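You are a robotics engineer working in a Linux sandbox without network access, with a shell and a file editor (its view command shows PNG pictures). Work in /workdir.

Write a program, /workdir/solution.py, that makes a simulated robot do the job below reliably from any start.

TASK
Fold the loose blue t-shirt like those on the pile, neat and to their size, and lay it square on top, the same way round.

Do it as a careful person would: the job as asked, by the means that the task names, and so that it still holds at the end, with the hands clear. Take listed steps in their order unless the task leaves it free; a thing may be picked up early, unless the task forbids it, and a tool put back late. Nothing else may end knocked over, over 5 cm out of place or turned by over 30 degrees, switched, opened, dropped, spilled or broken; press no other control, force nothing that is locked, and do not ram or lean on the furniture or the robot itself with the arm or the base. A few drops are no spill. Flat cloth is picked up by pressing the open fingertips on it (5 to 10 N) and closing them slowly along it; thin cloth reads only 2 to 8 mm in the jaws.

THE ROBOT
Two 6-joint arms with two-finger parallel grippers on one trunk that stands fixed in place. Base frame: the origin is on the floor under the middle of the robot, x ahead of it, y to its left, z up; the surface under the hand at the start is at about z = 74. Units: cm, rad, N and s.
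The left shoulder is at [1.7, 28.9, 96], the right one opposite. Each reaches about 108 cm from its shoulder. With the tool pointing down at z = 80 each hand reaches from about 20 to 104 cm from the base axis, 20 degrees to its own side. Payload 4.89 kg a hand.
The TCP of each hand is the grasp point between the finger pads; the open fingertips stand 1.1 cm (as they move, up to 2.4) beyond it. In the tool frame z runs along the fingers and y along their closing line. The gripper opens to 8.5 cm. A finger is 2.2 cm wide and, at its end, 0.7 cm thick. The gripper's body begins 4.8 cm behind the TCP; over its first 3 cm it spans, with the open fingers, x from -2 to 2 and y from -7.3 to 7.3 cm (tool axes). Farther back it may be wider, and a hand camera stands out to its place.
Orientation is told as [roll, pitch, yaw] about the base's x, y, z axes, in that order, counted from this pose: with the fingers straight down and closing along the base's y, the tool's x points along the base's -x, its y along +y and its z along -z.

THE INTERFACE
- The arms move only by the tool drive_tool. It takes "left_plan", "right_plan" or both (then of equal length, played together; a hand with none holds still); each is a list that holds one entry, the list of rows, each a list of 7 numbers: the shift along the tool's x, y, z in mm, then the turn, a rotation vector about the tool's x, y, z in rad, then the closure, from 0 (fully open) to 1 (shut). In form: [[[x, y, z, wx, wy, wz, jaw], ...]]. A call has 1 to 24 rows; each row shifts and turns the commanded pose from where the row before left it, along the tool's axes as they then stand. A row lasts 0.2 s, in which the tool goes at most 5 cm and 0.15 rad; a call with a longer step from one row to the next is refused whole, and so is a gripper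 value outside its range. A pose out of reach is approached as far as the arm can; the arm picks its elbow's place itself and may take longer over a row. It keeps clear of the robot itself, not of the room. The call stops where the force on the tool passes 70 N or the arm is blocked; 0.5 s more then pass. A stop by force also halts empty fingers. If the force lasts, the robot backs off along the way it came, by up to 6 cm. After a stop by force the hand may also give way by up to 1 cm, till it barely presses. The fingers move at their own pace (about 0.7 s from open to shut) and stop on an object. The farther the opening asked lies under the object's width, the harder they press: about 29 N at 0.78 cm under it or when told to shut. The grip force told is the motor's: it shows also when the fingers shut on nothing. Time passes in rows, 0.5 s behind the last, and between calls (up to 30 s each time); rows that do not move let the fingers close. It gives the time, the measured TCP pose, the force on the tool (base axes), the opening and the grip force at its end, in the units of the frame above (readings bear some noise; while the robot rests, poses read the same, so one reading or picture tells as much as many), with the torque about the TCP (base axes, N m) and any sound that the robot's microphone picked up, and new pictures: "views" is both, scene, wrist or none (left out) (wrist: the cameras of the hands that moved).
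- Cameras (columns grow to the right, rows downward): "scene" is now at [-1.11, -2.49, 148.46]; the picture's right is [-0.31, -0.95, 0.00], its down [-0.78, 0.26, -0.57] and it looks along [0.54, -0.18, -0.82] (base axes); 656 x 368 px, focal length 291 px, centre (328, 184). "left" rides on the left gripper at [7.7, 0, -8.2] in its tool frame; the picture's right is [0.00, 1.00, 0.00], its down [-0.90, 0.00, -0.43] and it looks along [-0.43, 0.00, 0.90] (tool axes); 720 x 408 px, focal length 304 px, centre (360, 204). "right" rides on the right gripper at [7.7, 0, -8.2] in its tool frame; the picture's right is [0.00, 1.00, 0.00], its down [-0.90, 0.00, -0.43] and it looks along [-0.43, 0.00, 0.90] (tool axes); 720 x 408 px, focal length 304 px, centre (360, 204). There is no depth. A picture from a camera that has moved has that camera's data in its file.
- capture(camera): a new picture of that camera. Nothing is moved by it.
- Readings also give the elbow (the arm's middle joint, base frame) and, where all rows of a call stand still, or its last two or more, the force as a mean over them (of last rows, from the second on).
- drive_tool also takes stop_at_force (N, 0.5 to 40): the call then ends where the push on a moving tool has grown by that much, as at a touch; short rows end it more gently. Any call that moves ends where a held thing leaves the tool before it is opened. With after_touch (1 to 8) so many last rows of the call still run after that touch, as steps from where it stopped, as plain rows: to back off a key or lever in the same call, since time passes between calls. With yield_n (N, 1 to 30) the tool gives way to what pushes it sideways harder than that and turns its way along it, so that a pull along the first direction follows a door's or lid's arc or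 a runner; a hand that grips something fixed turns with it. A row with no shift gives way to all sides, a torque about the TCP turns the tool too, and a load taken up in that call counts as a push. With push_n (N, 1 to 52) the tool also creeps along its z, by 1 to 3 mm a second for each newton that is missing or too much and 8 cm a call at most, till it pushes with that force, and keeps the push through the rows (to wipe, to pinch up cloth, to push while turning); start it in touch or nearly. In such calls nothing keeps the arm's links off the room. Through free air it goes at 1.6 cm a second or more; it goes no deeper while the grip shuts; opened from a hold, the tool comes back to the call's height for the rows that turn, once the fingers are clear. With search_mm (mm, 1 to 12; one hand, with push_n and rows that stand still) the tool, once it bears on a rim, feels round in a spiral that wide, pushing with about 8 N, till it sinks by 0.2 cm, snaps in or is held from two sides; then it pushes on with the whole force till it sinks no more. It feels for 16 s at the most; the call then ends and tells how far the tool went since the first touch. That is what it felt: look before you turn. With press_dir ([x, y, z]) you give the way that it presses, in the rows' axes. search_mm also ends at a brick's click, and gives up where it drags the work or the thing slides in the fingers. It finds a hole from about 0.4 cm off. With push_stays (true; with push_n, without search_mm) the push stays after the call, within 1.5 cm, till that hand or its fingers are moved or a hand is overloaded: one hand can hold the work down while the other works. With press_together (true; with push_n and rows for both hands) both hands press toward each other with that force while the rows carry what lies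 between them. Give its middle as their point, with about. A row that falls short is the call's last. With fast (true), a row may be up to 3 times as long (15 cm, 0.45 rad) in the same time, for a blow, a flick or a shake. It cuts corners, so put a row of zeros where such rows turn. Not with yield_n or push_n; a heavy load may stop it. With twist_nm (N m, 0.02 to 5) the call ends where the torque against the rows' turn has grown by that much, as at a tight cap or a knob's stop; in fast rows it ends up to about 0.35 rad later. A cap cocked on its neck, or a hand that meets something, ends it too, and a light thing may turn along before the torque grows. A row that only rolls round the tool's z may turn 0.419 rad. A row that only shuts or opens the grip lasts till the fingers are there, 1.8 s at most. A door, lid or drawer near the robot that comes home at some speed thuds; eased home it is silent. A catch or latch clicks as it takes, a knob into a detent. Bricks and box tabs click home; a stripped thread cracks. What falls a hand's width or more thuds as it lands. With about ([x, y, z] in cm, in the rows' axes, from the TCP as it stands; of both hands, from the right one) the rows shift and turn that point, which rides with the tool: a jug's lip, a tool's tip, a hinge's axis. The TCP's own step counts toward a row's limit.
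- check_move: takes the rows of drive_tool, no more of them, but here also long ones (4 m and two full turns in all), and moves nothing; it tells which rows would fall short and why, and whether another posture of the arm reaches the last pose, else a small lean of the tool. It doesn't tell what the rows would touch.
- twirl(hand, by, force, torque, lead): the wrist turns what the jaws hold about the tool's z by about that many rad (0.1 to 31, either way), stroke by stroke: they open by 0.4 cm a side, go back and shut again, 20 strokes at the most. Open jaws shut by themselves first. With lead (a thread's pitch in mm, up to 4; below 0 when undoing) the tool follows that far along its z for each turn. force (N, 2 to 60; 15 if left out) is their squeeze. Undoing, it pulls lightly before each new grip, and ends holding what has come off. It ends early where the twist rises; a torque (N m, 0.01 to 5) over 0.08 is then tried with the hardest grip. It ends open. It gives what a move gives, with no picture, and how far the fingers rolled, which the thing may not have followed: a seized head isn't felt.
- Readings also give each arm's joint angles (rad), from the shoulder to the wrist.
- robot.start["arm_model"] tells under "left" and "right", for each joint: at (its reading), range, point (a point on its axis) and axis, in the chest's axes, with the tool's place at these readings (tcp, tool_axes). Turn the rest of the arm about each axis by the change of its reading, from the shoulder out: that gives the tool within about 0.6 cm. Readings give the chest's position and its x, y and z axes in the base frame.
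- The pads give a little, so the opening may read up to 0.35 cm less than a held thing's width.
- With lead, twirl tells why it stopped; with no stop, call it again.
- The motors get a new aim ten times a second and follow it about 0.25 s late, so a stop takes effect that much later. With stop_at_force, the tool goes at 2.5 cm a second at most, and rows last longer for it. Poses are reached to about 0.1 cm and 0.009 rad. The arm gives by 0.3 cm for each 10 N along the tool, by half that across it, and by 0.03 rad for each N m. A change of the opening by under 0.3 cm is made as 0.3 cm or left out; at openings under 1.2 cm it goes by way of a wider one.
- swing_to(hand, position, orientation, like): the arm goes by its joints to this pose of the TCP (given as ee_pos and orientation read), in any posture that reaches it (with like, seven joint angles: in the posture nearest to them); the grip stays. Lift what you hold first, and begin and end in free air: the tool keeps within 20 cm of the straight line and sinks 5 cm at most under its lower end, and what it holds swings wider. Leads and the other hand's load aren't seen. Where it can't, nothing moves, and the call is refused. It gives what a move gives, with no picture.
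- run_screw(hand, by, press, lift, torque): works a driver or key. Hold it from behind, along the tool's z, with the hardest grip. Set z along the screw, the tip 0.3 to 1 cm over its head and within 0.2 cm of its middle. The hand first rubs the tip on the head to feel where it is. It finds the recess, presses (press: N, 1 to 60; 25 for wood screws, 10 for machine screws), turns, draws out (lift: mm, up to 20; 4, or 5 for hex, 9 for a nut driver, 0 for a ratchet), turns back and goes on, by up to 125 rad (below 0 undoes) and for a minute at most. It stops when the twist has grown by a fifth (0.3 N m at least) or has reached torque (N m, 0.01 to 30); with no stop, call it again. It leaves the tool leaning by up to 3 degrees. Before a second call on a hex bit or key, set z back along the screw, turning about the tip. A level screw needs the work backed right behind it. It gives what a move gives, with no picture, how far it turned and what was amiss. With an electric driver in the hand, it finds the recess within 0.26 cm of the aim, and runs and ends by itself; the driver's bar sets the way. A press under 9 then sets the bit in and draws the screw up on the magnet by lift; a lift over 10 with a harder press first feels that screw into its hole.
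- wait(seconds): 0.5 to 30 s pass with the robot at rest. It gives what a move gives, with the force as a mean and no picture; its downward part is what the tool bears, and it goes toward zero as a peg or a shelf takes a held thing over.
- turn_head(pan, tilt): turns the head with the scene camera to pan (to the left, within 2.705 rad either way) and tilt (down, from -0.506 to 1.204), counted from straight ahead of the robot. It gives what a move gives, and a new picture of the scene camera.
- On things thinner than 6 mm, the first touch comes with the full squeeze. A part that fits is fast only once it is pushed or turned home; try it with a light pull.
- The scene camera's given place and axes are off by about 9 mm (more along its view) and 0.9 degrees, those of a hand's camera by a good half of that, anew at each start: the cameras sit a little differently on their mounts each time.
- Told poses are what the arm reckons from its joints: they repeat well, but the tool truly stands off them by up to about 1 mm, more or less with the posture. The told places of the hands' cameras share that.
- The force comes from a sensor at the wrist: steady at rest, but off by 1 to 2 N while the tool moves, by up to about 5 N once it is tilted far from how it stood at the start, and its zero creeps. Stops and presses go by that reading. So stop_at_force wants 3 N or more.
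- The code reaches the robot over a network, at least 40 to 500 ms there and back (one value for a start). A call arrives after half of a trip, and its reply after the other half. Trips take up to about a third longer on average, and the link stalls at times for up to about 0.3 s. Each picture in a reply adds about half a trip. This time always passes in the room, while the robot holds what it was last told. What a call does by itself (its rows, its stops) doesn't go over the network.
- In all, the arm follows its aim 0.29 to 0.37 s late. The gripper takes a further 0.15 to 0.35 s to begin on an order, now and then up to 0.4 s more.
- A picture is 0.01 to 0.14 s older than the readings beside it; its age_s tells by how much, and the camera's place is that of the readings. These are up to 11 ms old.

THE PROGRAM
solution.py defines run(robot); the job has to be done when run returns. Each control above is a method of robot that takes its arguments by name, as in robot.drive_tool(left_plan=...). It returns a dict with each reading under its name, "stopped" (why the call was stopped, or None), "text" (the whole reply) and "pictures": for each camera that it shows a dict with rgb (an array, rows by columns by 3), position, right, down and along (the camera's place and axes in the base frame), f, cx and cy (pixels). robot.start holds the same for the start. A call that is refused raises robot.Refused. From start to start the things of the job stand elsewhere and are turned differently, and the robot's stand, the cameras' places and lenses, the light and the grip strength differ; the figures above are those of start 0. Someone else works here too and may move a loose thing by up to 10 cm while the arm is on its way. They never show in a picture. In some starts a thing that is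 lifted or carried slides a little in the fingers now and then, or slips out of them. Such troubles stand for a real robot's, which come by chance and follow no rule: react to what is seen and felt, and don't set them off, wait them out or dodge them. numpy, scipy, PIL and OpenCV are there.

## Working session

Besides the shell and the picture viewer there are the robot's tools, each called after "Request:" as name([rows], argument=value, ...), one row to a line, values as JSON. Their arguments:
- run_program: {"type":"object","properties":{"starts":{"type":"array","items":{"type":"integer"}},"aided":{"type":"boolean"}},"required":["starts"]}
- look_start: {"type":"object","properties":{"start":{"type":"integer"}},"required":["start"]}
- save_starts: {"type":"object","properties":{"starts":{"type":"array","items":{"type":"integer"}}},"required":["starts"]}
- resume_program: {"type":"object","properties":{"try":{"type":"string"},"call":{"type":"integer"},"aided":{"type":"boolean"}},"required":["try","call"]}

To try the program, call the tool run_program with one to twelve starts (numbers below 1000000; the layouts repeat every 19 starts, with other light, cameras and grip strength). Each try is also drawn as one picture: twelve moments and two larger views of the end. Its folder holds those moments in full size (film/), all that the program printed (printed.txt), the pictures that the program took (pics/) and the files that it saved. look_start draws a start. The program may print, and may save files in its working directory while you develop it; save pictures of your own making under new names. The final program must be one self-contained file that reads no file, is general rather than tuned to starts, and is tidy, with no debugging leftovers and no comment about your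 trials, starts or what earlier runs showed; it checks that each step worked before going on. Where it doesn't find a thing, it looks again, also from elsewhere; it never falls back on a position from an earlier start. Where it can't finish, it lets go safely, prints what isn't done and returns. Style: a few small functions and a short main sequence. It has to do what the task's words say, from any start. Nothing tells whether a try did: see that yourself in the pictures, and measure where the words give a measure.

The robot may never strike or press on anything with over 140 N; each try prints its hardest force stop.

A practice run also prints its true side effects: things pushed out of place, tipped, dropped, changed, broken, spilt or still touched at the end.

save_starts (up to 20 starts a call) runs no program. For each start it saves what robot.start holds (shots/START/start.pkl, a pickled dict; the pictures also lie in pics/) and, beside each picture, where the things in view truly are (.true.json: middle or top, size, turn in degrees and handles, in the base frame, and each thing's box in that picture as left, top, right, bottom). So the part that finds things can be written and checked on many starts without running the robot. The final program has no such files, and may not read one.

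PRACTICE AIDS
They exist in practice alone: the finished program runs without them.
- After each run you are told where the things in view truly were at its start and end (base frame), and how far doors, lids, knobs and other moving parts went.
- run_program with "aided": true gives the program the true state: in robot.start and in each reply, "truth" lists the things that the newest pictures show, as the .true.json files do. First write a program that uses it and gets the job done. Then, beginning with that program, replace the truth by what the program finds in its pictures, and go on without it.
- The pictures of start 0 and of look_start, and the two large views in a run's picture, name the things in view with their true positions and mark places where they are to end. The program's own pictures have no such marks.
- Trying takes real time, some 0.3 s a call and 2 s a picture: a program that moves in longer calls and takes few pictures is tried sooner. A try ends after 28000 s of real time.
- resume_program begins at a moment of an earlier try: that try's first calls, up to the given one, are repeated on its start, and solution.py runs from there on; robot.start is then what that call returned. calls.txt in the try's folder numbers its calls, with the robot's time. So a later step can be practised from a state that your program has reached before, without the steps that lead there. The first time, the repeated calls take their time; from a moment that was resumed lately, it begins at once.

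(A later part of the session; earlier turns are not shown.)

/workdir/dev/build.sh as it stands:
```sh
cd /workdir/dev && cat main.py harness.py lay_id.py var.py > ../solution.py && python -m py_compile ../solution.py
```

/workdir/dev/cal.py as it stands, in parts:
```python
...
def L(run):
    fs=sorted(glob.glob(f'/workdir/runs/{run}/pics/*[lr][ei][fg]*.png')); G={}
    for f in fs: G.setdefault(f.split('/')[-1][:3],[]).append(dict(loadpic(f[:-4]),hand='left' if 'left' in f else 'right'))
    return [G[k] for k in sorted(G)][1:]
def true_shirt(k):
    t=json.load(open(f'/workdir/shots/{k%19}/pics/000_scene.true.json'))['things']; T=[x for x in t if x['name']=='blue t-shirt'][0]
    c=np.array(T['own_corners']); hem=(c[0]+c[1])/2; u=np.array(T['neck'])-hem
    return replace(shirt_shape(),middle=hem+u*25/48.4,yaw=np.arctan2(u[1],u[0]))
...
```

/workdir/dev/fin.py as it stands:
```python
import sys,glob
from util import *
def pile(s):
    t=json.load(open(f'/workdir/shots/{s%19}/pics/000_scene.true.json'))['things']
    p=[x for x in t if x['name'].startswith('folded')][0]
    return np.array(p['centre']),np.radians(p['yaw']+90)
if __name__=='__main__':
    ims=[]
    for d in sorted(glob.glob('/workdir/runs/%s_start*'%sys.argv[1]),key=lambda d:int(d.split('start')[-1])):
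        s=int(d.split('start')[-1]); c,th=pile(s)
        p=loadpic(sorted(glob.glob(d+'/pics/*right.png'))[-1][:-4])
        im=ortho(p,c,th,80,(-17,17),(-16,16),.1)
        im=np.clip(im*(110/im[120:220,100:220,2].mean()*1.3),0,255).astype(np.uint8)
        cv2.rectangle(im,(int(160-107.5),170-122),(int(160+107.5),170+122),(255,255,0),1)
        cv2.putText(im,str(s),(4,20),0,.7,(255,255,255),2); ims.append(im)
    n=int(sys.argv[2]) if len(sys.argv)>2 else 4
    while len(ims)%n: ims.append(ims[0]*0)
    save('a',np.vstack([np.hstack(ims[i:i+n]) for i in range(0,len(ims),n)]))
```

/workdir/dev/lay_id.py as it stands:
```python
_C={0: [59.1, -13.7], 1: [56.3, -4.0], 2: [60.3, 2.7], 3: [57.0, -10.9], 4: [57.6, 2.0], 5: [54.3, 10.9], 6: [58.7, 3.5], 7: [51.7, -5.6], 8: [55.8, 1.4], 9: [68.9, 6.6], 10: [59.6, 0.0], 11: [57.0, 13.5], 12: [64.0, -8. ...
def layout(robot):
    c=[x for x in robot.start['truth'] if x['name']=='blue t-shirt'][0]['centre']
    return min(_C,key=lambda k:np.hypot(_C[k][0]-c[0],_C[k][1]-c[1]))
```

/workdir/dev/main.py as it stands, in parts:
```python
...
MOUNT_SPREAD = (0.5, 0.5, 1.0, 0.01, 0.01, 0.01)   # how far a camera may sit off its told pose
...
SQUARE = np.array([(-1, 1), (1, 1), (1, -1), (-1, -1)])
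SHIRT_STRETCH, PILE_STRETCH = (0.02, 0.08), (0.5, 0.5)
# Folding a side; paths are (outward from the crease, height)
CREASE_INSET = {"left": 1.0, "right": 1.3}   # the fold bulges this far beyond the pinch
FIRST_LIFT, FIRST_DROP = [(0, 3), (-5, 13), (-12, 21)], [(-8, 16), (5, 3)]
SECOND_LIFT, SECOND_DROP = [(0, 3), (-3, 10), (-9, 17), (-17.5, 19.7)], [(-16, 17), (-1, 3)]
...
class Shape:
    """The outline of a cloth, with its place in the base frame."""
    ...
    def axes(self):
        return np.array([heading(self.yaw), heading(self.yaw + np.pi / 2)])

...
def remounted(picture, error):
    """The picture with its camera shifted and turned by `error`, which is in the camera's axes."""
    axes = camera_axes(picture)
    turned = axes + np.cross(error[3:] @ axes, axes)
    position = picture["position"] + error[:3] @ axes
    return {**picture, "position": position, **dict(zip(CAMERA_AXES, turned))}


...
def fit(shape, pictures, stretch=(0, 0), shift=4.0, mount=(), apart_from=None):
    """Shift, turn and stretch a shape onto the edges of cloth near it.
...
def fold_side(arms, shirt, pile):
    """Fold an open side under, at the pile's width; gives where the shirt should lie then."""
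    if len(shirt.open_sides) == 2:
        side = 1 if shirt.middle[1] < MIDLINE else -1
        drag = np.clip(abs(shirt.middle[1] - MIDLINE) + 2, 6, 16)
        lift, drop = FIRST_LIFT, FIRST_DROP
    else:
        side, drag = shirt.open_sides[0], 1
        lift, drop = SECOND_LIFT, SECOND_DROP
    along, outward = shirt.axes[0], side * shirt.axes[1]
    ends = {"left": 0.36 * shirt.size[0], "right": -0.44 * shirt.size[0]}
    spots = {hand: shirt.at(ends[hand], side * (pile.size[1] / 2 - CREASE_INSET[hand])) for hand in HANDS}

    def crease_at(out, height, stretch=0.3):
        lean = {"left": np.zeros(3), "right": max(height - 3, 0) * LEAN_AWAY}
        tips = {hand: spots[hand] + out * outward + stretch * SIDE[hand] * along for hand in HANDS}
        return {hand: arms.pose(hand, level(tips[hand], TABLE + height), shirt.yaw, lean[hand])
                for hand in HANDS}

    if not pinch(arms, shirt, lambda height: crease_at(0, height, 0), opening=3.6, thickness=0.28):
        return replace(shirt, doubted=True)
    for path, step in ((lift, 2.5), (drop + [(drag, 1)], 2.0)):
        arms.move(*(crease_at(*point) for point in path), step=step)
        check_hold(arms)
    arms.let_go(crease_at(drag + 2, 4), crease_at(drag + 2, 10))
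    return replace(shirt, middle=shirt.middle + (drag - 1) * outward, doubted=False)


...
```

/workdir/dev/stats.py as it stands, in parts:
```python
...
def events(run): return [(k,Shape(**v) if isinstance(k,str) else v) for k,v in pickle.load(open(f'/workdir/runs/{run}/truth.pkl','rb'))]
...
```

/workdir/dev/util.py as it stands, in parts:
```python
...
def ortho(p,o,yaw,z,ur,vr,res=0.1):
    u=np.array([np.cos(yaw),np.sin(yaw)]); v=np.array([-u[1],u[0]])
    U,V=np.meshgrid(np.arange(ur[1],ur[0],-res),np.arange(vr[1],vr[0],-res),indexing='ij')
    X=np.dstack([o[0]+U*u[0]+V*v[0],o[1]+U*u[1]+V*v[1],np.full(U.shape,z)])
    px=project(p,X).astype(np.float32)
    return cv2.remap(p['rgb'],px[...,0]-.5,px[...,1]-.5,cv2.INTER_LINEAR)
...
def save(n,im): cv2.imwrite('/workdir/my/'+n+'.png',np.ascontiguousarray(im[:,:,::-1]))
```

View /workdir/my/a.png

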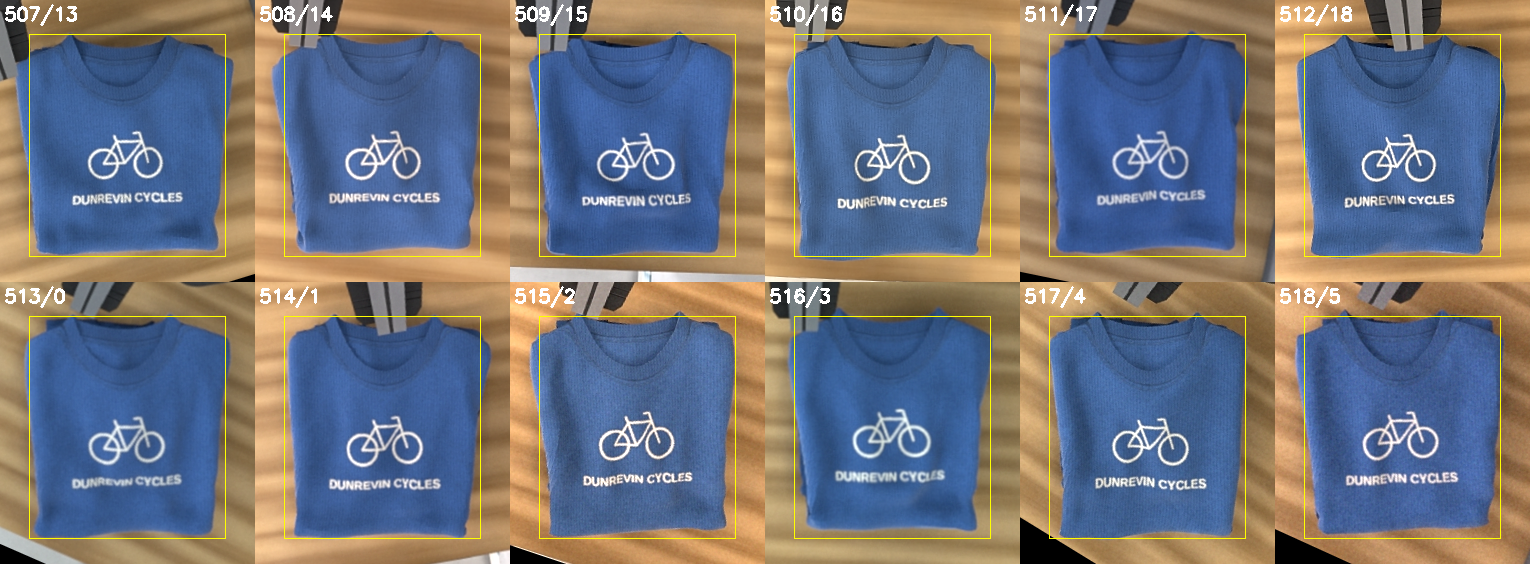

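```bash
cd /workdir/dev && python - <<'EOF'
from stats import *
E=events('019_start304')
T=[v for k,v in E if not isinstance(k,str)]
print([t for t in T if t['name']=='blue t-shirt'][-1]); print([t for t in T if t['name'].startswith('folded')][-1])
for pre in ('014','017','019'):
  for d in sorted(glob.glob(f'/workdir/runs/{pre}_start*')):
    r=d.split('/')[-1]; s=int(r.split('start')[1]); c,th=tp(s)
    fr=Shape(SQUARE*(12.2,10.75),np.array([*c[:2],80.3]),th); loc=lambda p:(np.array(p)-fr.middle)@fr.axes.T
    t=[v for k,v in events(r) if not isinstance(k,str) and v['name']=='blue t-shirt'][-1]
    print(r,t.get('size'),t.get('yaw'),round(np.degrees(th)),loc(t['corners']).round(1).tolist())
EOF
```

```text
{'name': 'blue t-shirt', 'centre': [45.4, -52.8, 79.2], 'corners': [[31.4, -48.5, 80.0], [39.0, -66.3, 80.4], [60.4, -58.2, 77.7], [50.5, -37.9, 77.7]], 'top_z': 81.5, 'own_corners': [[54.0, -43.2, 79.1], [59.8, -54.3, 79.0], [49.8, -48.6, 79.2], [51.1, -53.0, 78.6]], 'lies_open': 0.3, 'neck': [56.1, -47.8, 79.0]}
{'name': 'folded blue t-shirt', 'centre': [46.0, -52.5, 77.1], 'size': [21.5, 24.4, 2.1], 'yaw': -66.0, 'tilt': 0, 'foot_top_z': [76.1, 78.1]}
014_start266 None None 24 [[-11.3, 9.8], [-12.0, -9.1], [9.3, -11.5], [10.1, 9.7]]
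014_start269 None None 1 [[-11.5, 9.4], [-11.4, -9.3], [9.1, -11.9], [10.4, 9.4]]
014_start271 None None 25 [[-11.5, 10.0], [-11.1, -9.5], [9.9, -10.6], [9.8, 10.9]]
014_start273 None None -4 [[-11.6, -9.6], [9.2, -11.3], [9.8, 9.9], [-11.6, 9.8]]
014_start274 None None -26 [[-11.9, -8.9], [9.6, -10.8], [10.0, 11.2], [-10.9, 10.2]]
014_start277 None None -20 [[-11.7, -9.1], [9.4, -11.0], [10.9, 9.5], [-11.7, 9.5]]
014_start278 None None 14 [[-11.9, 9.5], [-11.4, -9.3], [9.1, -10.7], [9.1, 11.3]]
014_start279 None None -17 [[-11.9, -9.2], [8.7, -12.4], [10.3, 9.8], [-11.4, 9.8]]
014_start280 None None 5 [[-10.9, 9.4], [-10.8, -9.6], [9.4, -11.4], [10.3, 9.4]]
014_start281 None None 2 [[-11.8, 9.9], [-11.2, -9.7], [9.1, -11.7], [10.1, 9.9]]
014_start283 None None 12 [[-11.9, 9.2], [-12.1, -8.8], [9.0, -11.5], [9.7, 9.7]]
014_start284 None None -6 [[-11.6, -8.8], [9.3, -11.2], [10.1, 10.1], [-11.0, 10.5]]
017_start285 None None 24 [[-11.7, 9.6], [-11.2, -10.1], [11.0, -11.1], [9.4, 11.9]]
017_start286 None None -10 [[-11.6, -9.1], [10.4, -11.6], [10.8, 10.2], [-10.8, 10.3]]
017_start287 None None 18 [[-11.3, 9.8], [-10.9, -9.4], [10.4, -11.0], [8.9, 11.7]]
017_start289 None None 32 [[-11.9, 10.0], [-11.8, -8.4], [9.3, -11.8], [10.8, 9.9]]
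017_start291 None None -9 [[-11.5, -9.2], [11.1, -10.3], [10.7, 10.6], [-11.7, 10.5]]
017_start293 None None -26 [[-11.7, -9.1], [10.4, -10.9], [10.5, 10.8], [-11.4, 9.8]]
017_start294 None None -10 [[-11.0, -9.5], [10.1, -11.2], [9.5, 11.9], [-11.6, 10.1]]
017_start295 None None 0 [[-11.3, 10.0], [-11.7, -9.2], [10.8, -11.0], [10.0, 11.0]]
017_start296 None None -20 [[-11.7, -8.4], [10.3, -11.4], [9.8, 11.1], [-11.3, 9.6]]
017_start299 None None 5 [[-11.6, 10.2], [-11.6, -9.4], [9.4, -12.0], [10.0, 11.6]]
017_start301 None None 3 [[-11.2, 9.7], [-11.6, -8.6], [11.2, -10.5], [9.5, 11.5]]
017_start302 None None 12 [[-11.9, 9.2], [-11.5, -9.0], [10.2, -11.8], [10.3, 10.0]]
019_start304 None None 24 [[-11.7, 9.6], [-12.0, -9.8], [10.8, -11.1], [10.0, 11.5]]
019_start305 None None -10 [[-11.0, -9.4], [10.6, -10.7], [10.0, 10.9], [-11.8, 8.9]]
019_start306 None None 18 [[-11.7, 10.4], [-12.1, -9.3], [10.4, -11.5], [10.6, 10.2]]
019_start307 None None 1 [[-11.0, 10.2], [-11.2, -9.9], [11.3, -11.6], [10.1, 13.3]]
019_start308 None None 32 [[-10.6, 10.0], [-12.1, -8.1], [9.4, -11.8], [10.4, 10.1]]
019_start309 None None 25 [[-10.9, 9.9], [-11.5, -9.0], [10.5, -11.5], [9.6, 11.6]]
019_start310 None None -9 [[-11.5, -8.7], [9.3, -11.6], [11.1, 10.2], [-10.5, 9.7]]
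019_start311 None None -4 [[-12.1, -8.2], [8.8, -13.1], [11.2, 10.1], [-10.7, 10.5]]
019_start312 None None -26 [[-40.7, 31.8], [-30.4, 15.4], [8.5, 40.0], [-1.3, 56.5]]
019_start313 None None -10 [[-21.8, 61.5], [-13.5, 25.9], [26.1, 25.7], [13.8, 79.2]]
019_start314 None None 0 [[-11.5, 9.4], [-11.3, -8.7], [10.3, -10.9], [10.7, 10.3]]
019_start315 None None -20 [[-11.0, -9.8], [10.9, -10.4], [9.4, 11.6], [-11.4, 9.7]]
```

```bash
cd /workdir/dev && cat > cmp.py <<'EOF'
import sys
from stats import *
from cal import true_shirt
rows=[[],[]]
for run in sys.argv[1:]:
    s=int(run.split('start')[-1]); c,th=tp(s); G=L(run)
    m=fit(true_shirt(s),G[1]+G[2],SHIRT_STRETCH,mount=MOUNT_SPREAD).mount_errors
    for i,(g,z) in enumerate(((G[3:5],77.3),(G[-2:],79.5))):
        P=[remounted(x[0],m['right']) for x in g]; res=.075
        ims=[ortho(p,c,th,z,(-15,16),(-14,14),res) for p in P]
        k=[(abs(x[:140].astype(int)[...,2]-x[:140,:,0])<12).sum() for x in ims]; im=ims[int(np.argmin(k))]
        h,w=im.shape[:2]; im=np.clip(im*(190/im[h//3:2*h//3,w//3:2*w//3,2].mean()),0,255).astype(np.uint8)
        cv2.rectangle(im,(int((14-10.75)/res),int((16-12.2)/res)),(int((14+10.75)/res),int((16+12.2)/res)),(255,255,0),1)
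        rows[i].append(im)
save('b',np.vstack([np.hstack(r) for r in rows]))
EOF
python cmp.py 020_start507 020_start513 020_start515 020_start518
```

```text
(no output)
```

View /workdir/my/b.png

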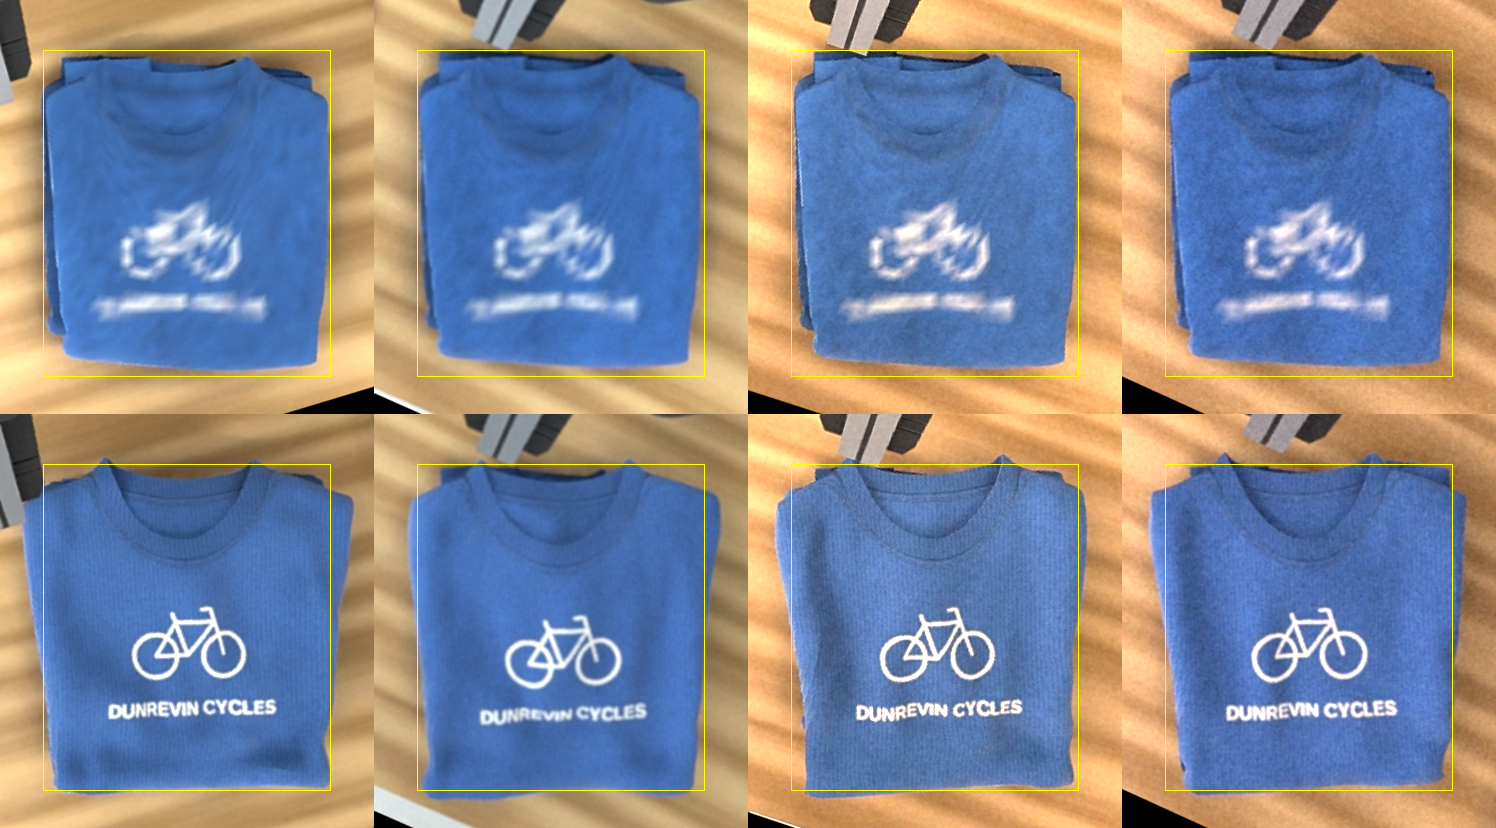

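```bash
cd /workdir/runs && for r in 010_start210 011_start228 013_start247 014_start266; do echo $r $(grep -h 'CREASE_INSET *=' $r/solution.py); done; cd ../dev && cp main.py main_v5_final_candidate.py && cat > var.py <<'EOF'
def variant(robot):
    CREASE_INSET.update(left=1.6,right=1.3)
EOF
sh build.sh
```

```text
010_start210 CREASE_INSET = {"left": 1.5, "right": 1.0}
011_start228 CREASE_INSET = {"left": 1.5, "right": 1.8}
013_start247 CREASE_INSET = {"left": 1.5, "right": 1.8}
014_start266 CREASE_INSET = {"left": 1.0, "right": 1.3}
```

Request:
run_program(starts=[323,324,325,327,329,331,332,333,334,337,339,340], aided=true)

```text
start 323: the program ran to its end; ended at 104 s after 31 calls; force stops 0; side effects: none; picture: runs/021_start323/film.png
truly, at the start (base frame, cm): blue t-shirt middle [59.1, -13.7, 74.2], its own corners (two of the hem, then the upper outer ends) [[30.8, 0.8, 74.2], [35.9, -35.3, 74.3], [75.5, -39.1, 74.3], [67.8, 15.3, 74.3]], the middle of its top edge [81.3, -10.5, 74.2], 100% lying open; folded blue t-shirt middle [46.0, -52.5, 77.1], turned -66.0 degrees; folded blue t-shirt middle [46.8, -51.6, 75.0], turned -69.0 degrees; puncture caddy middle [49.0, 38.5, 75.5], turned -90.0 degrees
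truly, at the end (base frame, cm): blue t-shirt middle [45.3, -52.9, 79.4], its own corners (two of the hem, then the upper outer ends) [[55.2, -45.3, 79.0], [59.7, -54.8, 79.2], [48.4, -46.9, 79.5], [50.6, -55.0, 78.7]], the middle of its top edge [56.1, -47.8, 78.9], 27% lying open; folded blue t-shirt middle [46.0, -52.5, 77.1], turned -66.0 degrees; folded blue t-shirt middle [46.8, -51.6, 75.0], turned -69.0 degrees
Done: the shirt lies folded on the pile, its edges within 0.8 cm of the pile's.

start 324: the program ran to its end; ended at 108 s after 31 calls; force stops 0; side effects: none; picture: runs/021_start324/film.png
truly, at the start (base frame, cm): blue t-shirt middle [56.3, -4.0, 74.2], its own corners (two of the hem, then the upper outer ends) [[27.1, 8.5, 74.2], [34.6, -27.2, 74.3], [74.3, -28.3, 74.3], [63.0, 25.5, 74.3]], the middle of its top edge [78.2, 0.6, 74.2], 100% lying open; puncture caddy middle [44.0, 48.5, 75.5], turned -90.0 degrees; folded blue t-shirt middle [41.0, -47.1, 77.1], turned -100.0 degrees; folded blue t-shirt middle [42.0, -47.5, 75.0], turned -103.0 degrees; caddy leaflet middle [78.9, 60.0, 87.3], turned -90.0 degrees; glue tube middle [55.5, 66.0, 78.0], turned -90.0 degrees
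truly, at the end (base frame, cm): blue t-shirt middle [40.3, -46.6, 79.3], its own corners (two of the hem, then the upper outer ends) [[52.9, -43.6, 79.0], [51.4, -55.6, 78.9], [45.5, -42.6, 79.5], [43.6, -49.0, 78.7]], the middle of its top edge [52.0, -48.7, 78.8], 27% lying open; folded blue t-shirt middle [41.0, -47.1, 77.1], turned -100.0 degrees; folded blue t-shirt middle [42.0, -47.5, 75.0], turned -103.0 degrees
Done: the shirt lies folded on the pile, its edges within 0.8 cm of the pile's.

start 325: the program ran to its end; ended at 103 s after 31 calls; force stops 0; side effects: none; picture: runs/021_start325/film.png
truly, at the start (base frame, cm): blue t-shirt middle [60.3, 2.7, 74.2], its own corners (two of the hem, then the upper outer ends) [[30.6, 14.0, 74.2], [39.6, -21.4, 74.3], [79.3, -20.7, 74.3], [65.8, 32.4, 74.3]], the middle of its top edge [82.0, 8.3, 74.2], 100% lying open; folded blue t-shirt middle [42.1, -43.6, 77.1], turned -72.0 degrees; folded blue t-shirt middle [43.0, -42.3, 75.0], turned -75.0 degrees
truly, at the end (base frame, cm): blue t-shirt middle [41.4, -43.7, 79.3], its own corners (two of the hem, then the upper outer ends) [[51.3, -36.6, 79.1], [55.1, -46.0, 78.9], [46.5, -41.3, 79.0], [46.6, -46.2, 79.3]], the middle of its top edge [52.6, -39.5, 79.2], 28% lying open; folded blue t-shirt middle [42.1, -43.6, 77.1], turned -72.0 degrees; folded blue t-shirt middle [43.0, -42.3, 75.0], turned -75.0 degrees
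Done: the shirt lies folded on the pile, its edges within 0.9 cm of the pile's.

start 327: the program ran to its end; ended at 109 s after 31 calls; force stops 0; side effects: none; picture: runs/021_start327/film.png
truly, at the start (base frame, cm): blue t-shirt middle [57.6, 2.0, 74.2], its own corners (two of the hem, then the upper outer ends) [[27.1, 11.1, 74.2], [38.7, -23.5, 74.3], [78.3, -20.0, 74.2], [60.9, 32.1, 74.3]], the middle of its top edge [78.8, 9.1, 74.2], 100% lying open; folded blue t-shirt middle [49.3, -45.3, 77.1], turned -58.0 degrees; folded blue t-shirt middle [49.8, -44.4, 75.0], turned -61.0 degrees; puncture caddy middle [44.0, 48.5, 75.5], turned -90.0 degrees
truly, at the end (base frame, cm): blue t-shirt middle [48.8, -46.0, 79.4], its own corners (two of the hem, then the upper outer ends) [[56.9, -36.4, 79.1], [62.4, -44.4, 79.2], [52.4, -42.8, 78.9], [54.2, -48.1, 79.4]], the middle of its top edge [58.7, -39.2, 79.1], 27% lying open; folded blue t-shirt middle [49.3, -45.3, 77.1], turned -58.0 degrees; folded blue t-shirt middle [49.8, -44.4, 75.0], turned -61.0 degrees
Done: the shirt lies folded on the pile, its edges within 1.0 cm of the pile's.

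start 329: the program ran to its end; ended at 105 s after 31 calls; force stops 0; side effects: none; picture: runs/021_start329/film.png
truly, at the start (base frame, cm): blue t-shirt middle [58.7, 3.5, 74.2], its own corners (two of the hem, then the upper outer ends) [[30.2, 17.5, 74.2], [35.9, -18.5, 74.3], [75.5, -21.6, 74.3], [66.9, 32.6, 74.3]], the middle of its top edge [80.8, 7.0, 74.2], 100% lying open; puncture caddy middle [44.0, 48.5, 75.5], turned -90.0 degrees; folded blue t-shirt middle [44.1, -47.2, 77.1], turned -99.0 degrees; folded blue t-shirt middle [45.1, -47.7, 75.0], turned -102.0 degrees; caddy leaflet middle [78.9, 60.0, 87.3], turned -90.0 degrees
truly, at the end (base frame, cm): blue t-shirt middle [43.4, -47.2, 79.3], its own corners (two of the hem, then the upper outer ends) [[56.0, -44.6, 78.8], [54.5, -55.0, 79.0], [47.9, -46.7, 78.6], [46.4, -52.9, 79.5]], the middle of its top edge [55.2, -48.9, 78.9], 27% lying open; folded blue t-shirt middle [44.1, -47.2, 77.1], turned -99.0 degrees; folded blue t-shirt middle [45.1, -47.7, 75.0], turned -102.0 degrees
Done: the shirt lies folded on the pile, its edges within 1.2 cm of the pile's.

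start 331: the program ran to its end; ended at 104 s after 31 calls; force stops 0; side effects: none; picture: runs/021_start331/film.png
truly, at the start (base frame, cm): blue t-shirt middle [55.8, 1.4, 74.2], its own corners (two of the hem, then the upper outer ends) [[28.3, 17.2, 74.2], [31.6, -19.1, 74.3], [70.9, -24.8, 74.3], [65.9, 29.9, 74.3]], the middle of its top edge [78.1, 3.4, 74.2], 100% lying open; folded blue t-shirt middle [52.6, -43.3, 77.1], turned -116.0 degrees; folded blue t-shirt middle [53.6, -42.9, 75.0], turned -119.0 degrees; caddy leaflet middle [78.9, 65.0, 87.3], turned -90.0 degrees; puncture caddy middle [44.0, 53.5, 75.5], turned -90.0 degrees
truly, at the end (base frame, cm): blue t-shirt middle [52.1, -42.8, 79.3], its own corners (two of the hem, then the upper outer ends) [[66.7, -41.5, 78.9], [60.9, -53.2, 79.3], [57.0, -44.6, 78.6], [53.8, -48.8, 79.5]], the middle of its top edge [62.4, -48.0, 78.8], 29% lying open; folded blue t-shirt middle [52.6, -43.3, 77.1], turned -116.0 degrees; folded blue t-shirt middle [53.6, -42.9, 75.0], turned -119.0 degrees
Done: the shirt lies folded on the pile, its edges within 0.9 cm of the pile's.

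start 332: the program ran to its end; ended at 114 s after 31 calls; force stops 0; side effects: none; picture: runs/021_start332/film.png
truly, at the start (base frame, cm): blue t-shirt middle [68.9, 6.6, 74.2], its own corners (two of the hem, then the upper outer ends) [[42.0, 23.5, 74.2], [44.0, -13.0, 74.3], [83.0, -20.1, 74.3], [80.1, 34.7, 74.3]], the middle of its top edge [91.3, 7.9, 74.2], 100% lying open; folded blue t-shirt middle [52.8, -40.9, 77.1], turned -100.0 degrees; folded blue t-shirt middle [53.8, -41.3, 75.0], turned -102.0 degrees; puncture caddy middle [54.0, 53.5, 75.5], turned -90.0 degrees
truly, at the end (base frame, cm): blue t-shirt middle [52.1, -40.7, 79.3], its own corners (two of the hem, then the upper outer ends) [[64.5, -38.3, 79.1], [62.6, -50.8, 79.9], [57.1, -40.7, 78.6], [56.1, -45.6, 79.3]], the middle of its top edge [64.1, -41.9, 78.9], 28% lying open; folded blue t-shirt middle [52.8, -40.9, 77.1], turned -100.0 degrees; folded blue t-shirt middle [53.8, -41.3, 75.0], turned -102.0 degrees
Done: the shirt lies folded on the pile, its edges within 0.4 cm of the pile's.

start 333: the program ran to its end; ended at 102 s after 31 calls; force stops 0; side effects: none; picture: runs/021_start333/film.png
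truly, at the start (base frame, cm): blue t-shirt middle [59.6, 0.0, 74.2], its own corners (two of the hem, then the upper outer ends) [[30.9, 13.6, 74.2], [37.1, -22.4, 74.3], [76.7, -25.0, 74.3], [67.5, 29.1, 74.3]], the middle of its top edge [81.7, 3.7, 74.2], 100% lying open; folded blue t-shirt middle [41.2, -40.5, 77.1], turned -90.0 degrees; folded blue t-shirt middle [42.1, -40.2, 75.0], turned -93.0 degrees; puncture caddy middle [44.0, 48.5, 75.5], turned -90.0 degrees
truly, at the end (base frame, cm): blue t-shirt middle [40.4, -40.5, 79.4], its own corners (two of the hem, then the upper outer ends) [[52.3, -36.0, 78.7], [52.4, -46.7, 79.0], [45.8, -41.6, 79.1], [44.5, -45.0, 79.5]], the middle of its top edge [52.3, -39.4, 78.9], 27% lying open; folded blue t-shirt middle [41.2, -40.5, 77.1], turned -90.0 degrees; folded blue t-shirt middle [42.1, -40.2, 75.0], turned -93.0 degrees
Done: the shirt lies folded on the pile, its edges within 0.8 cm of the pile's.

start 334: the program ran to its end; ended at 110 s after 31 calls; force stops 0; side effects: none; picture: runs/021_start334/film.png
truly, at the start (base frame, cm): blue t-shirt middle [57.0, 13.5, 74.2], its own corners (two of the hem, then the upper outer ends) [[28.3, 27.0, 74.2], [34.5, -9.0, 74.3], [74.2, -11.4, 74.3], [64.8, 42.7, 74.3]], the middle of its top edge [79.1, 17.3, 74.2], 100% lying open; folded blue t-shirt middle [59.4, -35.8, 77.1], turned -110.0 degrees; folded blue t-shirt middle [60.4, -35.6, 75.0], turned -113.0 degrees; puncture caddy middle [49.0, 58.5, 75.5], turned -90.0 degrees
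truly, at the end (base frame, cm): blue t-shirt middle [58.4, -35.4, 79.3], its own corners (two of the hem, then the upper outer ends) [[71.0, -34.7, 79.0], [68.5, -44.4, 78.8], [63.2, -38.9, 78.7], [60.3, -40.9, 79.6]], the middle of its top edge [70.0, -38.6, 78.9], 27% lying open; folded blue t-shirt middle [59.4, -35.8, 77.1], turned -110.0 degrees; folded blue t-shirt middle [60.4, -35.6, 75.0], turned -113.0 degrees
Done: the shirt lies folded on the pile, its edges within 1.1 cm of the pile's.

start 337: the program ran to its end; ended at 102 s after 31 calls; force stops 0; side effects: none; picture: runs/021_start337/film.png
truly, at the start (base frame, cm): blue t-shirt middle [66.7, 9.5, 74.2], its own corners (two of the hem, then the upper outer ends) [[41.4, 28.6, 74.2], [40.1, -7.8, 74.3], [78.4, -18.4, 74.3], [80.3, 36.4, 74.3]], the middle of its top edge [89.1, 8.7, 74.2], 100% lying open; folded blue t-shirt middle [58.3, -40.6, 77.1], turned -85.0 degrees; folded blue t-shirt middle [59.5, -39.8, 75.0], turned -87.0 degrees; puncture caddy middle [54.0, 58.5, 75.5], turned -90.0 degrees
truly, at the end (base frame, cm): blue t-shirt middle [57.7, -40.7, 79.2], its own corners (two of the hem, then the upper outer ends) [[68.9, -32.9, 79.1], [71.2, -47.5, 79.0], [63.4, -37.8, 78.7], [62.0, -44.5, 79.4]], the middle of its top edge [69.1, -38.4, 78.7], 29% lying open; folded blue t-shirt middle [58.2, -40.6, 77.1], turned -85.0 degrees; folded blue t-shirt middle [59.5, -39.8, 75.0], turned -87.0 degrees
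Done: the shirt lies folded on the pile, its edges within 1.4 cm of the pile's.

start 339: the program ran to its end; ended at 120 s after 31 calls; force stops 0; side effects: none; picture: runs/021_start339/film.png
truly, at the start (base frame, cm): blue t-shirt middle [58.0, 1.3, 74.2], its own corners (two of the hem, then the upper outer ends) [[27.0, 7.9, 74.2], [41.3, -25.7, 74.3], [80.5, -19.0, 74.2], [58.9, 31.5, 74.3]], the middle of its top edge [78.6, 10.1, 74.2], 100% lying open; folded blue t-shirt middle [40.0, -46.2, 77.1], turned -87.0 degrees; folded blue t-shirt middle [41.0, -45.6, 75.0], turned -90.0 degrees; puncture caddy middle [44.0, 48.5, 75.5], turned -90.0 degrees
truly, at the end (base frame, cm): blue t-shirt middle [39.2, -46.4, 79.3], its own corners (two of the hem, then the upper outer ends) [[51.0, -41.6, 79.0], [51.8, -51.4, 79.2], [45.0, -45.2, 78.9], [43.0, -51.5, 79.5]], the middle of its top edge [51.2, -45.7, 79.2], 27% lying open; folded blue t-shirt middle [40.0, -46.2, 77.1], turned -87.0 degrees; folded blue t-shirt middle [41.0, -45.6, 75.0], turned -90.0 degrees
Done: the shirt lies folded on the pile, its edges within 0.7 cm of the pile's.

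start 340: the program ran to its end; ended at 114 s after 31 calls; force stops 0; side effects: none; picture: runs/021_start340/film.png
truly, at the start (base frame, cm): blue t-shirt middle [50.6, -1.8, 74.2], its own corners (two of the hem, then the upper outer ends) [[23.1, 14.0, 74.2], [26.4, -22.3, 74.3], [65.7, -28.0, 74.3], [60.7, 26.7, 74.3]], the middle of its top edge [72.9, 0.2, 74.2], 100% lying open; folded blue t-shirt middle [45.3, -53.1, 77.1], turned -78.0 degrees; puncture caddy middle [44.0, 48.5, 75.5], turned -90.0 degrees; folded blue t-shirt middle [46.4, -51.9, 75.0], turned -80.0 degrees
truly, at the end (base frame, cm): blue t-shirt middle [45.1, -53.2, 79.3], its own corners (two of the hem, then the upper outer ends) [[55.8, -45.4, 78.7], [59.1, -57.7, 78.7], [49.4, -47.4, 79.4], [49.4, -56.1, 78.6]], the middle of its top edge [56.2, -50.3, 78.7], 28% lying open; folded blue t-shirt middle [45.2, -53.1, 77.1], turned -78.0 degrees; folded blue t-shirt middle [46.4, -51.9, 75.0], turned -80.0 degrees
Done: the shirt lies folded on the pile, its edges within 0.7 cm of the pile's.
```

```bash
cd /workdir/dev && cp main.py ../solution.py && python stats.py 021
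```

```text
323/0   |strip 18.3 |hem 11,3 12,-8 neck 11.1,0.2 top 81.6 far -11.7 10.2 =21.8 |w 48/53 53/48 80/80>80/80 |u -12.1 12.3 v -11.1 10.0 wf 18.6
324/1   |strip 18.9 |hem 11,6 12,-7 neck 11.1,0.3 top 81.8 far -10.8 10.5 =21.3 |w 44/44 44/44 65/75>60/73 |u -12.4 12.6 v -10.5 11.2 wf 19.7
325/2   |strip 18.6 |hem 11,4 12,-6 neck 11.3,0.7 top 81.5 far -10.4 11.7 =22.1 |w 31/31 43/39 70/66>70/66 |u -12.1 12.4 v -10.5 11.5 wf 19.1
327/4   |strip 18.3 |hem 11,4 12,-6 neck 11.2,0.2 top 81.8 far -10.8 10.6 =21.4 |w 60/55 60/55 72/72>72/72 |u -12.3 12.3 v -11.2 10.3 wf 18.4
329/6   |strip 18.3 |hem 11,4 11,-6 neck 11.2,0.1 top 81.8 far -10.0 10.0 =20.0 |w 56/49 33/43 76/73>76/69 |u -12.0 12.4 v -11.2 10.5 wf 19.2
331/8   |strip 18.7 |hem 12,8 12,-5 neck 10.9,0.1 top 81.5 far -10.5 11.9 =22.4 |w 71/71 67/67 76/67>71/63 |u -12.3 11.9 v -11.2 11.6 wf 19.8
332/9   |strip 19.1 |hem 11,5 11,-8 neck 11.3,1.0 top 81.5 far -11.0 10.8 =21.9 |w 51/48 48/39 75/99>75/93 |u -12.0 12.5 v -11.2 11.6 wf 19.3
333/10  |strip 19.1 |hem 11,5 11,-6 neck 11.1,1.1 top 81.4 far -10.2 11.5 =21.7 |w 47/36 51/44 80/72>80/72 |u -12.3 12.1 v -11.1 11.2 wf 19.9
334/11  |strip 18.7 |hem 11,5 11,-5 neck 10.9,1.0 top 81.4 far -10.5 11.3 =21.8 |w 65/65 65/65 88/76>79/76 |u -12.7 12.4 v -9.9 11.5 wf 19.7
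337/14  |strip 19.1 |hem 11,7 12,-8 neck 11.0,1.3 top 81.3 far -10.9 10.6 =21.5 |w 45/53 48/45 84/67>76/67 |u -12.4 12.2 v -11.5 11.7 wf 19.6
339/16  |strip 18.5 |hem 11,4 12,-6 neck 11.2,-0.1 top 81.4 far -10.6 10.2 =20.7 |w 66/51 55/43 74/74>70/74 |u -12.2 12.3 v -11.0 10.7 wf 19.1
340/17  |strip 18.2 |hem 12,5 13,-7 neck 11.3,0.6 top 81.5 far -10.5 10.8 =21.3 |w 43/36 47/36 68/65>68/65 |u -11.9 12.5 v -10.6 11.4 wf 19.1
```

View /workdir/my/a.png

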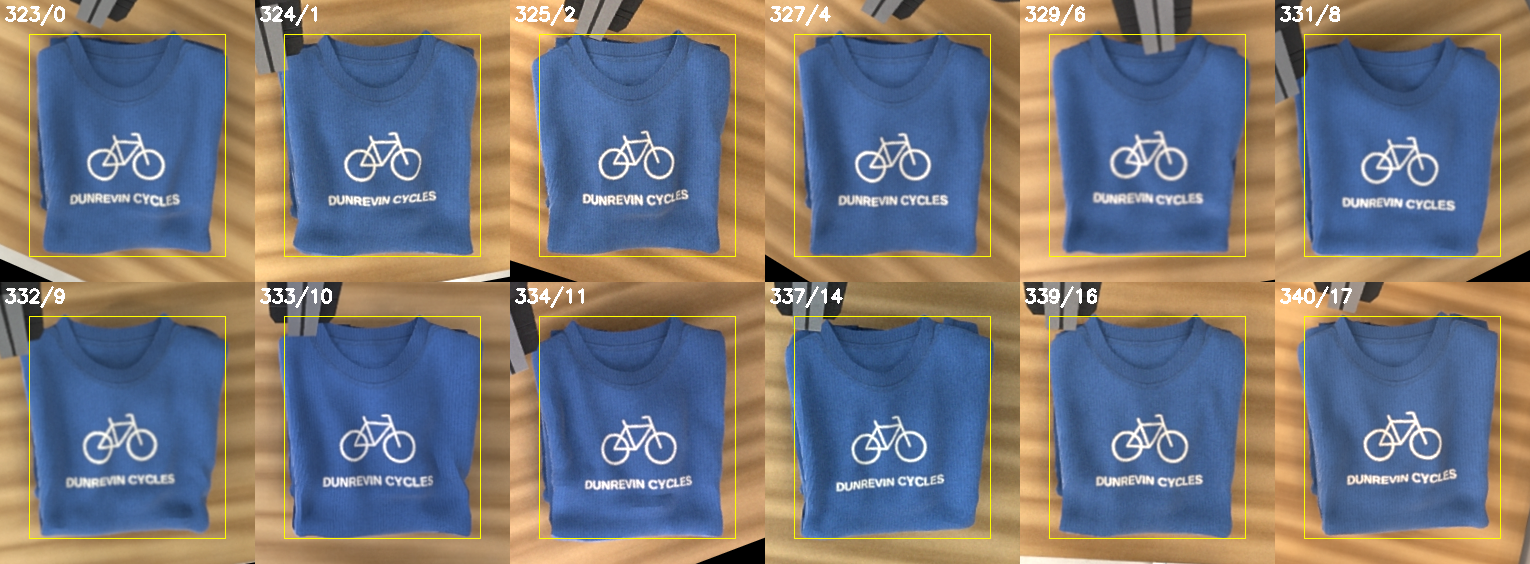

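```bash
cd /workdir/dev && python - <<'EOF'
s=open('main.py').read()
def sub(a,b):
    global s
    assert s.count(a)==1,(s.count(a),a)
    s=s.replace(a,b)
sub('''CREASE_INSET = {"left": 1.0, "right": 1.3}   # the fold bulges this far beyond the pinch
''','''CREASE_INSET = 1.4    # the fold ends up this far beyond the pinch
''')
sub('CREASE_INSET[hand]','CREASE_INSET')
open('main.py','w').write(s)
EOF
echo 'def variant(robot): pass' > var.py; python fake.py | tail -1; cp main.py ../solution.py; python -m py_compile ../solution.py; md5sum ../solution.py
```

```text
min {'wrists': 13.0, 'upper': 17.4, 'fore': 16.7, 'wall': 8.8, 'cam': 7.2, 'back': 10.5, 'reach': -0.0, 'elbow': 2.8, 'roll': 4.3}
f1a95b1c14c50098a5a6963a62414ccf  ../solution.py
```

Request:
run_program(starts=[1006,1007,1008,1009,1010,1011,1012], aided=false)

```text
start 1006: the program ran to its end; ended at 105 s after 31 calls; force stops 0; side effects: none; picture: runs/022_start1006/film.png
truly, at the start (base frame, cm): blue t-shirt middle [56.8, 2.5, 74.2], its own corners (two of the hem, then the upper outer ends) [[31.3, 21.3, 74.2], [30.4, -15.2, 74.3], [68.9, -25.2, 74.3], [70.1, 29.6, 74.3]], the middle of its top edge [79.2, 2.0, 74.2], 100% lying open; folded blue t-shirt middle [47.3, -50.4, 77.1], turned -96.0 degrees; folded blue t-shirt middle [48.2, -50.7, 75.0], turned -99.0 degrees; caddy leaflet middle [78.9, 60.0, 87.3], turned -90.0 degrees; puncture caddy middle [44.0, 48.5, 75.5], turned -90.0 degrees
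truly, at the end (base frame, cm): blue t-shirt middle [46.5, -50.2, 79.3], its own corners (two of the hem, then the upper outer ends) [[58.7, -47.2, 78.8], [57.8, -58.7, 79.2], [51.1, -49.5, 78.6], [50.6, -54.7, 79.8]], the middle of its top edge [58.4, -50.7, 78.9], 28% lying open; folded blue t-shirt middle [47.3, -50.4, 77.1], turned -96.0 degrees; folded blue t-shirt middle [48.2, -50.7, 75.0], turned -99.0 degrees
Done: the shirt lies folded on the pile, its edges within 1.0 cm of the pile's.

start 1007: the program ran to its end; ended at 111 s after 31 calls; force stops 0; side effects: none; picture: runs/022_start1007/film.png
truly, at the start (base frame, cm): blue t-shirt middle [59.1, -13.7, 74.2], its own corners (two of the hem, then the upper outer ends) [[30.8, 0.8, 74.2], [35.9, -35.3, 74.3], [75.5, -39.1, 74.3], [67.8, 15.3, 74.3]], the middle of its top edge [81.3, -10.6, 74.2], 100% lying open; folded blue t-shirt middle [46.0, -52.5, 77.1], turned -66.0 degrees; folded blue t-shirt middle [46.8, -51.6, 75.0], turned -69.0 degrees; puncture caddy middle [49.0, 38.5, 75.5], turned -90.0 degrees
truly, at the end (base frame, cm): blue t-shirt middle [45.4, -52.6, 79.4], its own corners (two of the hem, then the upper outer ends) [[53.6, -43.2, 78.6], [59.4, -53.4, 79.0], [48.7, -46.6, 79.6], [49.6, -50.8, 78.7]], the middle of its top edge [56.1, -47.7, 78.7], 28% lying open; folded blue t-shirt middle [46.0, -52.5, 77.1], turned -66.0 degrees; folded blue t-shirt middle [46.8, -51.6, 75.0], turned -69.0 degrees
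Done: the shirt lies folded on the pile, its edges within 0.9 cm of the pile's.

start 1008: the program ran to its end; ended at 104 s after 31 calls; force stops 0; side effects: none; picture: runs/022_start1008/film.png
truly, at the start (base frame, cm): blue t-shirt middle [56.3, -4.0, 74.2], its own corners (two of the hem, then the upper outer ends) [[27.1, 8.5, 74.2], [34.6, -27.2, 74.3], [74.3, -28.3, 74.3], [63.0, 25.5, 74.3]], the middle of its top edge [78.2, 0.6, 74.2], 100% lying open; puncture caddy middle [44.0, 48.5, 75.5], turned -90.0 degrees; folded blue t-shirt middle [41.0, -47.1, 77.1], turned -100.0 degrees; caddy leaflet middle [78.9, 60.0, 87.3], turned -90.0 degrees; folded blue t-shirt middle [42.0, -47.5, 75.0], turned -103.0 degrees; glue tube middle [55.5, 66.0, 78.0], turned -90.0 degrees; patch tin middle [47.5, 66.0, 76.8], turned -90.0 degrees
truly, at the end (base frame, cm): blue t-shirt middle [40.4, -47.2, 79.3], its own corners (two of the hem, then the upper outer ends) [[53.4, -45.0, 79.1], [51.1, -56.2, 78.9], [46.2, -44.2, 79.5], [45.1, -49.8, 78.7]], the middle of its top edge [52.0, -49.3, 79.0], 28% lying open; folded blue t-shirt middle [41.0, -47.1, 77.1], turned -100.0 degrees; folded blue t-shirt middle [42.0, -47.5, 75.0], turned -103.0 degrees
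Done: the shirt lies folded on the pile, its edges within 1.0 cm of the pile's.

start 1009: the program ran to its end; ended at 107 s after 31 calls; force stops 0; side effects: none; picture: runs/022_start1009/film.png
truly, at the start (base frame, cm): blue t-shirt middle [60.3, 2.7, 74.2], its own corners (two of the hem, then the upper outer ends) [[30.6, 14.0, 74.2], [39.6, -21.3, 74.3], [79.3, -20.7, 74.3], [65.8, 32.5, 74.3]], the middle of its top edge [82.0, 8.3, 74.2], 100% lying open; folded blue t-shirt middle [42.1, -43.6, 77.1], turned -72.0 degrees; folded blue t-shirt middle [43.0, -42.3, 75.0], turned -75.0 degrees; puncture caddy middle [44.0, 48.5, 75.5], turned -90.0 degrees
truly, at the end (base frame, cm): blue t-shirt middle [41.5, -43.9, 79.3], its own corners (two of the hem, then the upper outer ends) [[51.5, -35.9, 79.0], [55.3, -45.9, 79.1], [45.9, -40.4, 78.6], [46.8, -46.9, 79.4]], the middle of its top edge [52.6, -39.7, 78.9], 27% lying open; folded blue t-shirt middle [42.1, -43.6, 77.1], turned -72.0 degrees; folded blue t-shirt middle [43.0, -42.3, 75.0], turned -75.0 degrees
Done: the shirt lies folded on the pile, its edges within 0.8 cm of the pile's.

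start 1010: the program ran to its end; ended at 106 s after 31 calls; force stops 0; side effects: none; picture: runs/022_start1010/film.png
truly, at the start (base frame, cm): blue t-shirt middle [57.0, -10.9, 74.2], its own corners (two of the hem, then the upper outer ends) [[28.8, 3.7, 74.2], [33.7, -32.4, 74.3], [73.2, -36.4, 74.3], [65.9, 18.0, 74.3]], the middle of its top edge [79.2, -7.9, 74.2], 100% lying open; folded blue t-shirt middle [52.7, -49.5, 77.1], turned -89.0 degrees; folded blue t-shirt middle [53.5, -49.0, 75.0], turned -92.0 degrees; puncture caddy middle [44.0, 43.5, 75.5], turned -90.0 degrees
truly, at the end (base frame, cm): blue t-shirt middle [52.3, -49.5, 79.2], its own corners (two of the hem, then the upper outer ends) [[64.0, -45.3, 79.0], [64.8, -58.2, 79.2], [59.0, -47.5, 79.1], [56.9, -53.4, 78.7]], the middle of its top edge [64.0, -48.9, 78.9], 29% lying open; folded blue t-shirt middle [52.7, -49.5, 77.1], turned -89.0 degrees; folded blue t-shirt middle [53.5, -49.0, 75.0], turned -92.0 degrees
Done: the shirt lies folded on the pile, its edges within 0.9 cm of the pile's.

start 1011: the program ran to its end; ended at 101 s after 31 calls; force stops 0; side effects: none; picture: runs/022_start1011/film.png
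truly, at the start (base frame, cm): blue t-shirt middle [57.6, 2.0, 74.2], its own corners (two of the hem, then the upper outer ends) [[27.1, 11.1, 74.2], [38.7, -23.5, 74.3], [78.3, -20.0, 74.2], [60.9, 32.1, 74.3]], the middle of its top edge [78.8, 9.1, 74.2], 100% lying open; folded blue t-shirt middle [49.3, -45.3, 77.1], turned -58.0 degrees; folded blue t-shirt middle [49.8, -44.4, 75.0], turned -61.0 degrees; puncture caddy middle [44.0, 48.5, 75.5], turned -90.0 degrees; caddy leaflet middle [78.8, 60.0, 87.3], turned -90.0 degrees; glue tube middle [55.5, 66.0, 78.0], turned -90.0 degrees
truly, at the end (base frame, cm): blue t-shirt middle [48.9, -45.3, 79.3], its own corners (two of the hem, then the upper outer ends) [[55.2, -33.0, 78.9], [63.2, -44.2, 78.9], [53.1, -41.3, 78.6], [54.9, -47.0, 79.4]], the middle of its top edge [58.7, -38.8, 78.7], 29% lying open; folded blue t-shirt middle [49.3, -45.3, 77.1], turned -58.0 degrees; folded blue t-shirt middle [49.8, -44.4, 75.0], turned -61.0 degrees
Done: the shirt lies folded on the pile, its edges within 1.4 cm of the pile's.

start 1012: the program ran to its end; ended at 111 s after 31 calls; force stops 0; side effects: none; picture: runs/022_start1012/film.png
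truly, at the start (base frame, cm): blue t-shirt middle [54.3, 10.9, 74.2], its own corners (two of the hem, then the upper outer ends) [[28.6, 29.5, 74.2], [28.1, -7.0, 74.3], [66.6, -16.7, 74.3], [67.4, 38.1, 74.3]], the middle of its top edge [76.7, 10.6, 74.2], 100% lying open; puncture caddy middle [44.0, 58.5, 75.5], turned -90.0 degrees; folded blue t-shirt middle [50.5, -39.5, 77.1], turned -65.0 degrees; folded blue t-shirt middle [51.2, -38.7, 75.0], turned -67.0 degrees
truly, at the end (base frame, cm): blue t-shirt middle [49.9, -39.9, 79.5], its own corners (two of the hem, then the upper outer ends) [[59.1, -31.3, 78.7], [62.3, -38.2, 79.3], [54.2, -35.9, 78.9], [54.3, -42.7, 79.5]], the middle of its top edge [60.4, -34.4, 79.1], 27% lying open; folded blue t-shirt middle [50.5, -39.5, 77.1], turned -65.0 degrees; folded blue t-shirt middle [51.2, -38.7, 75.0], turned -67.0 degrees
Done: the shirt lies folded on the pile, its edges within 0.5 cm of the pile's.
```

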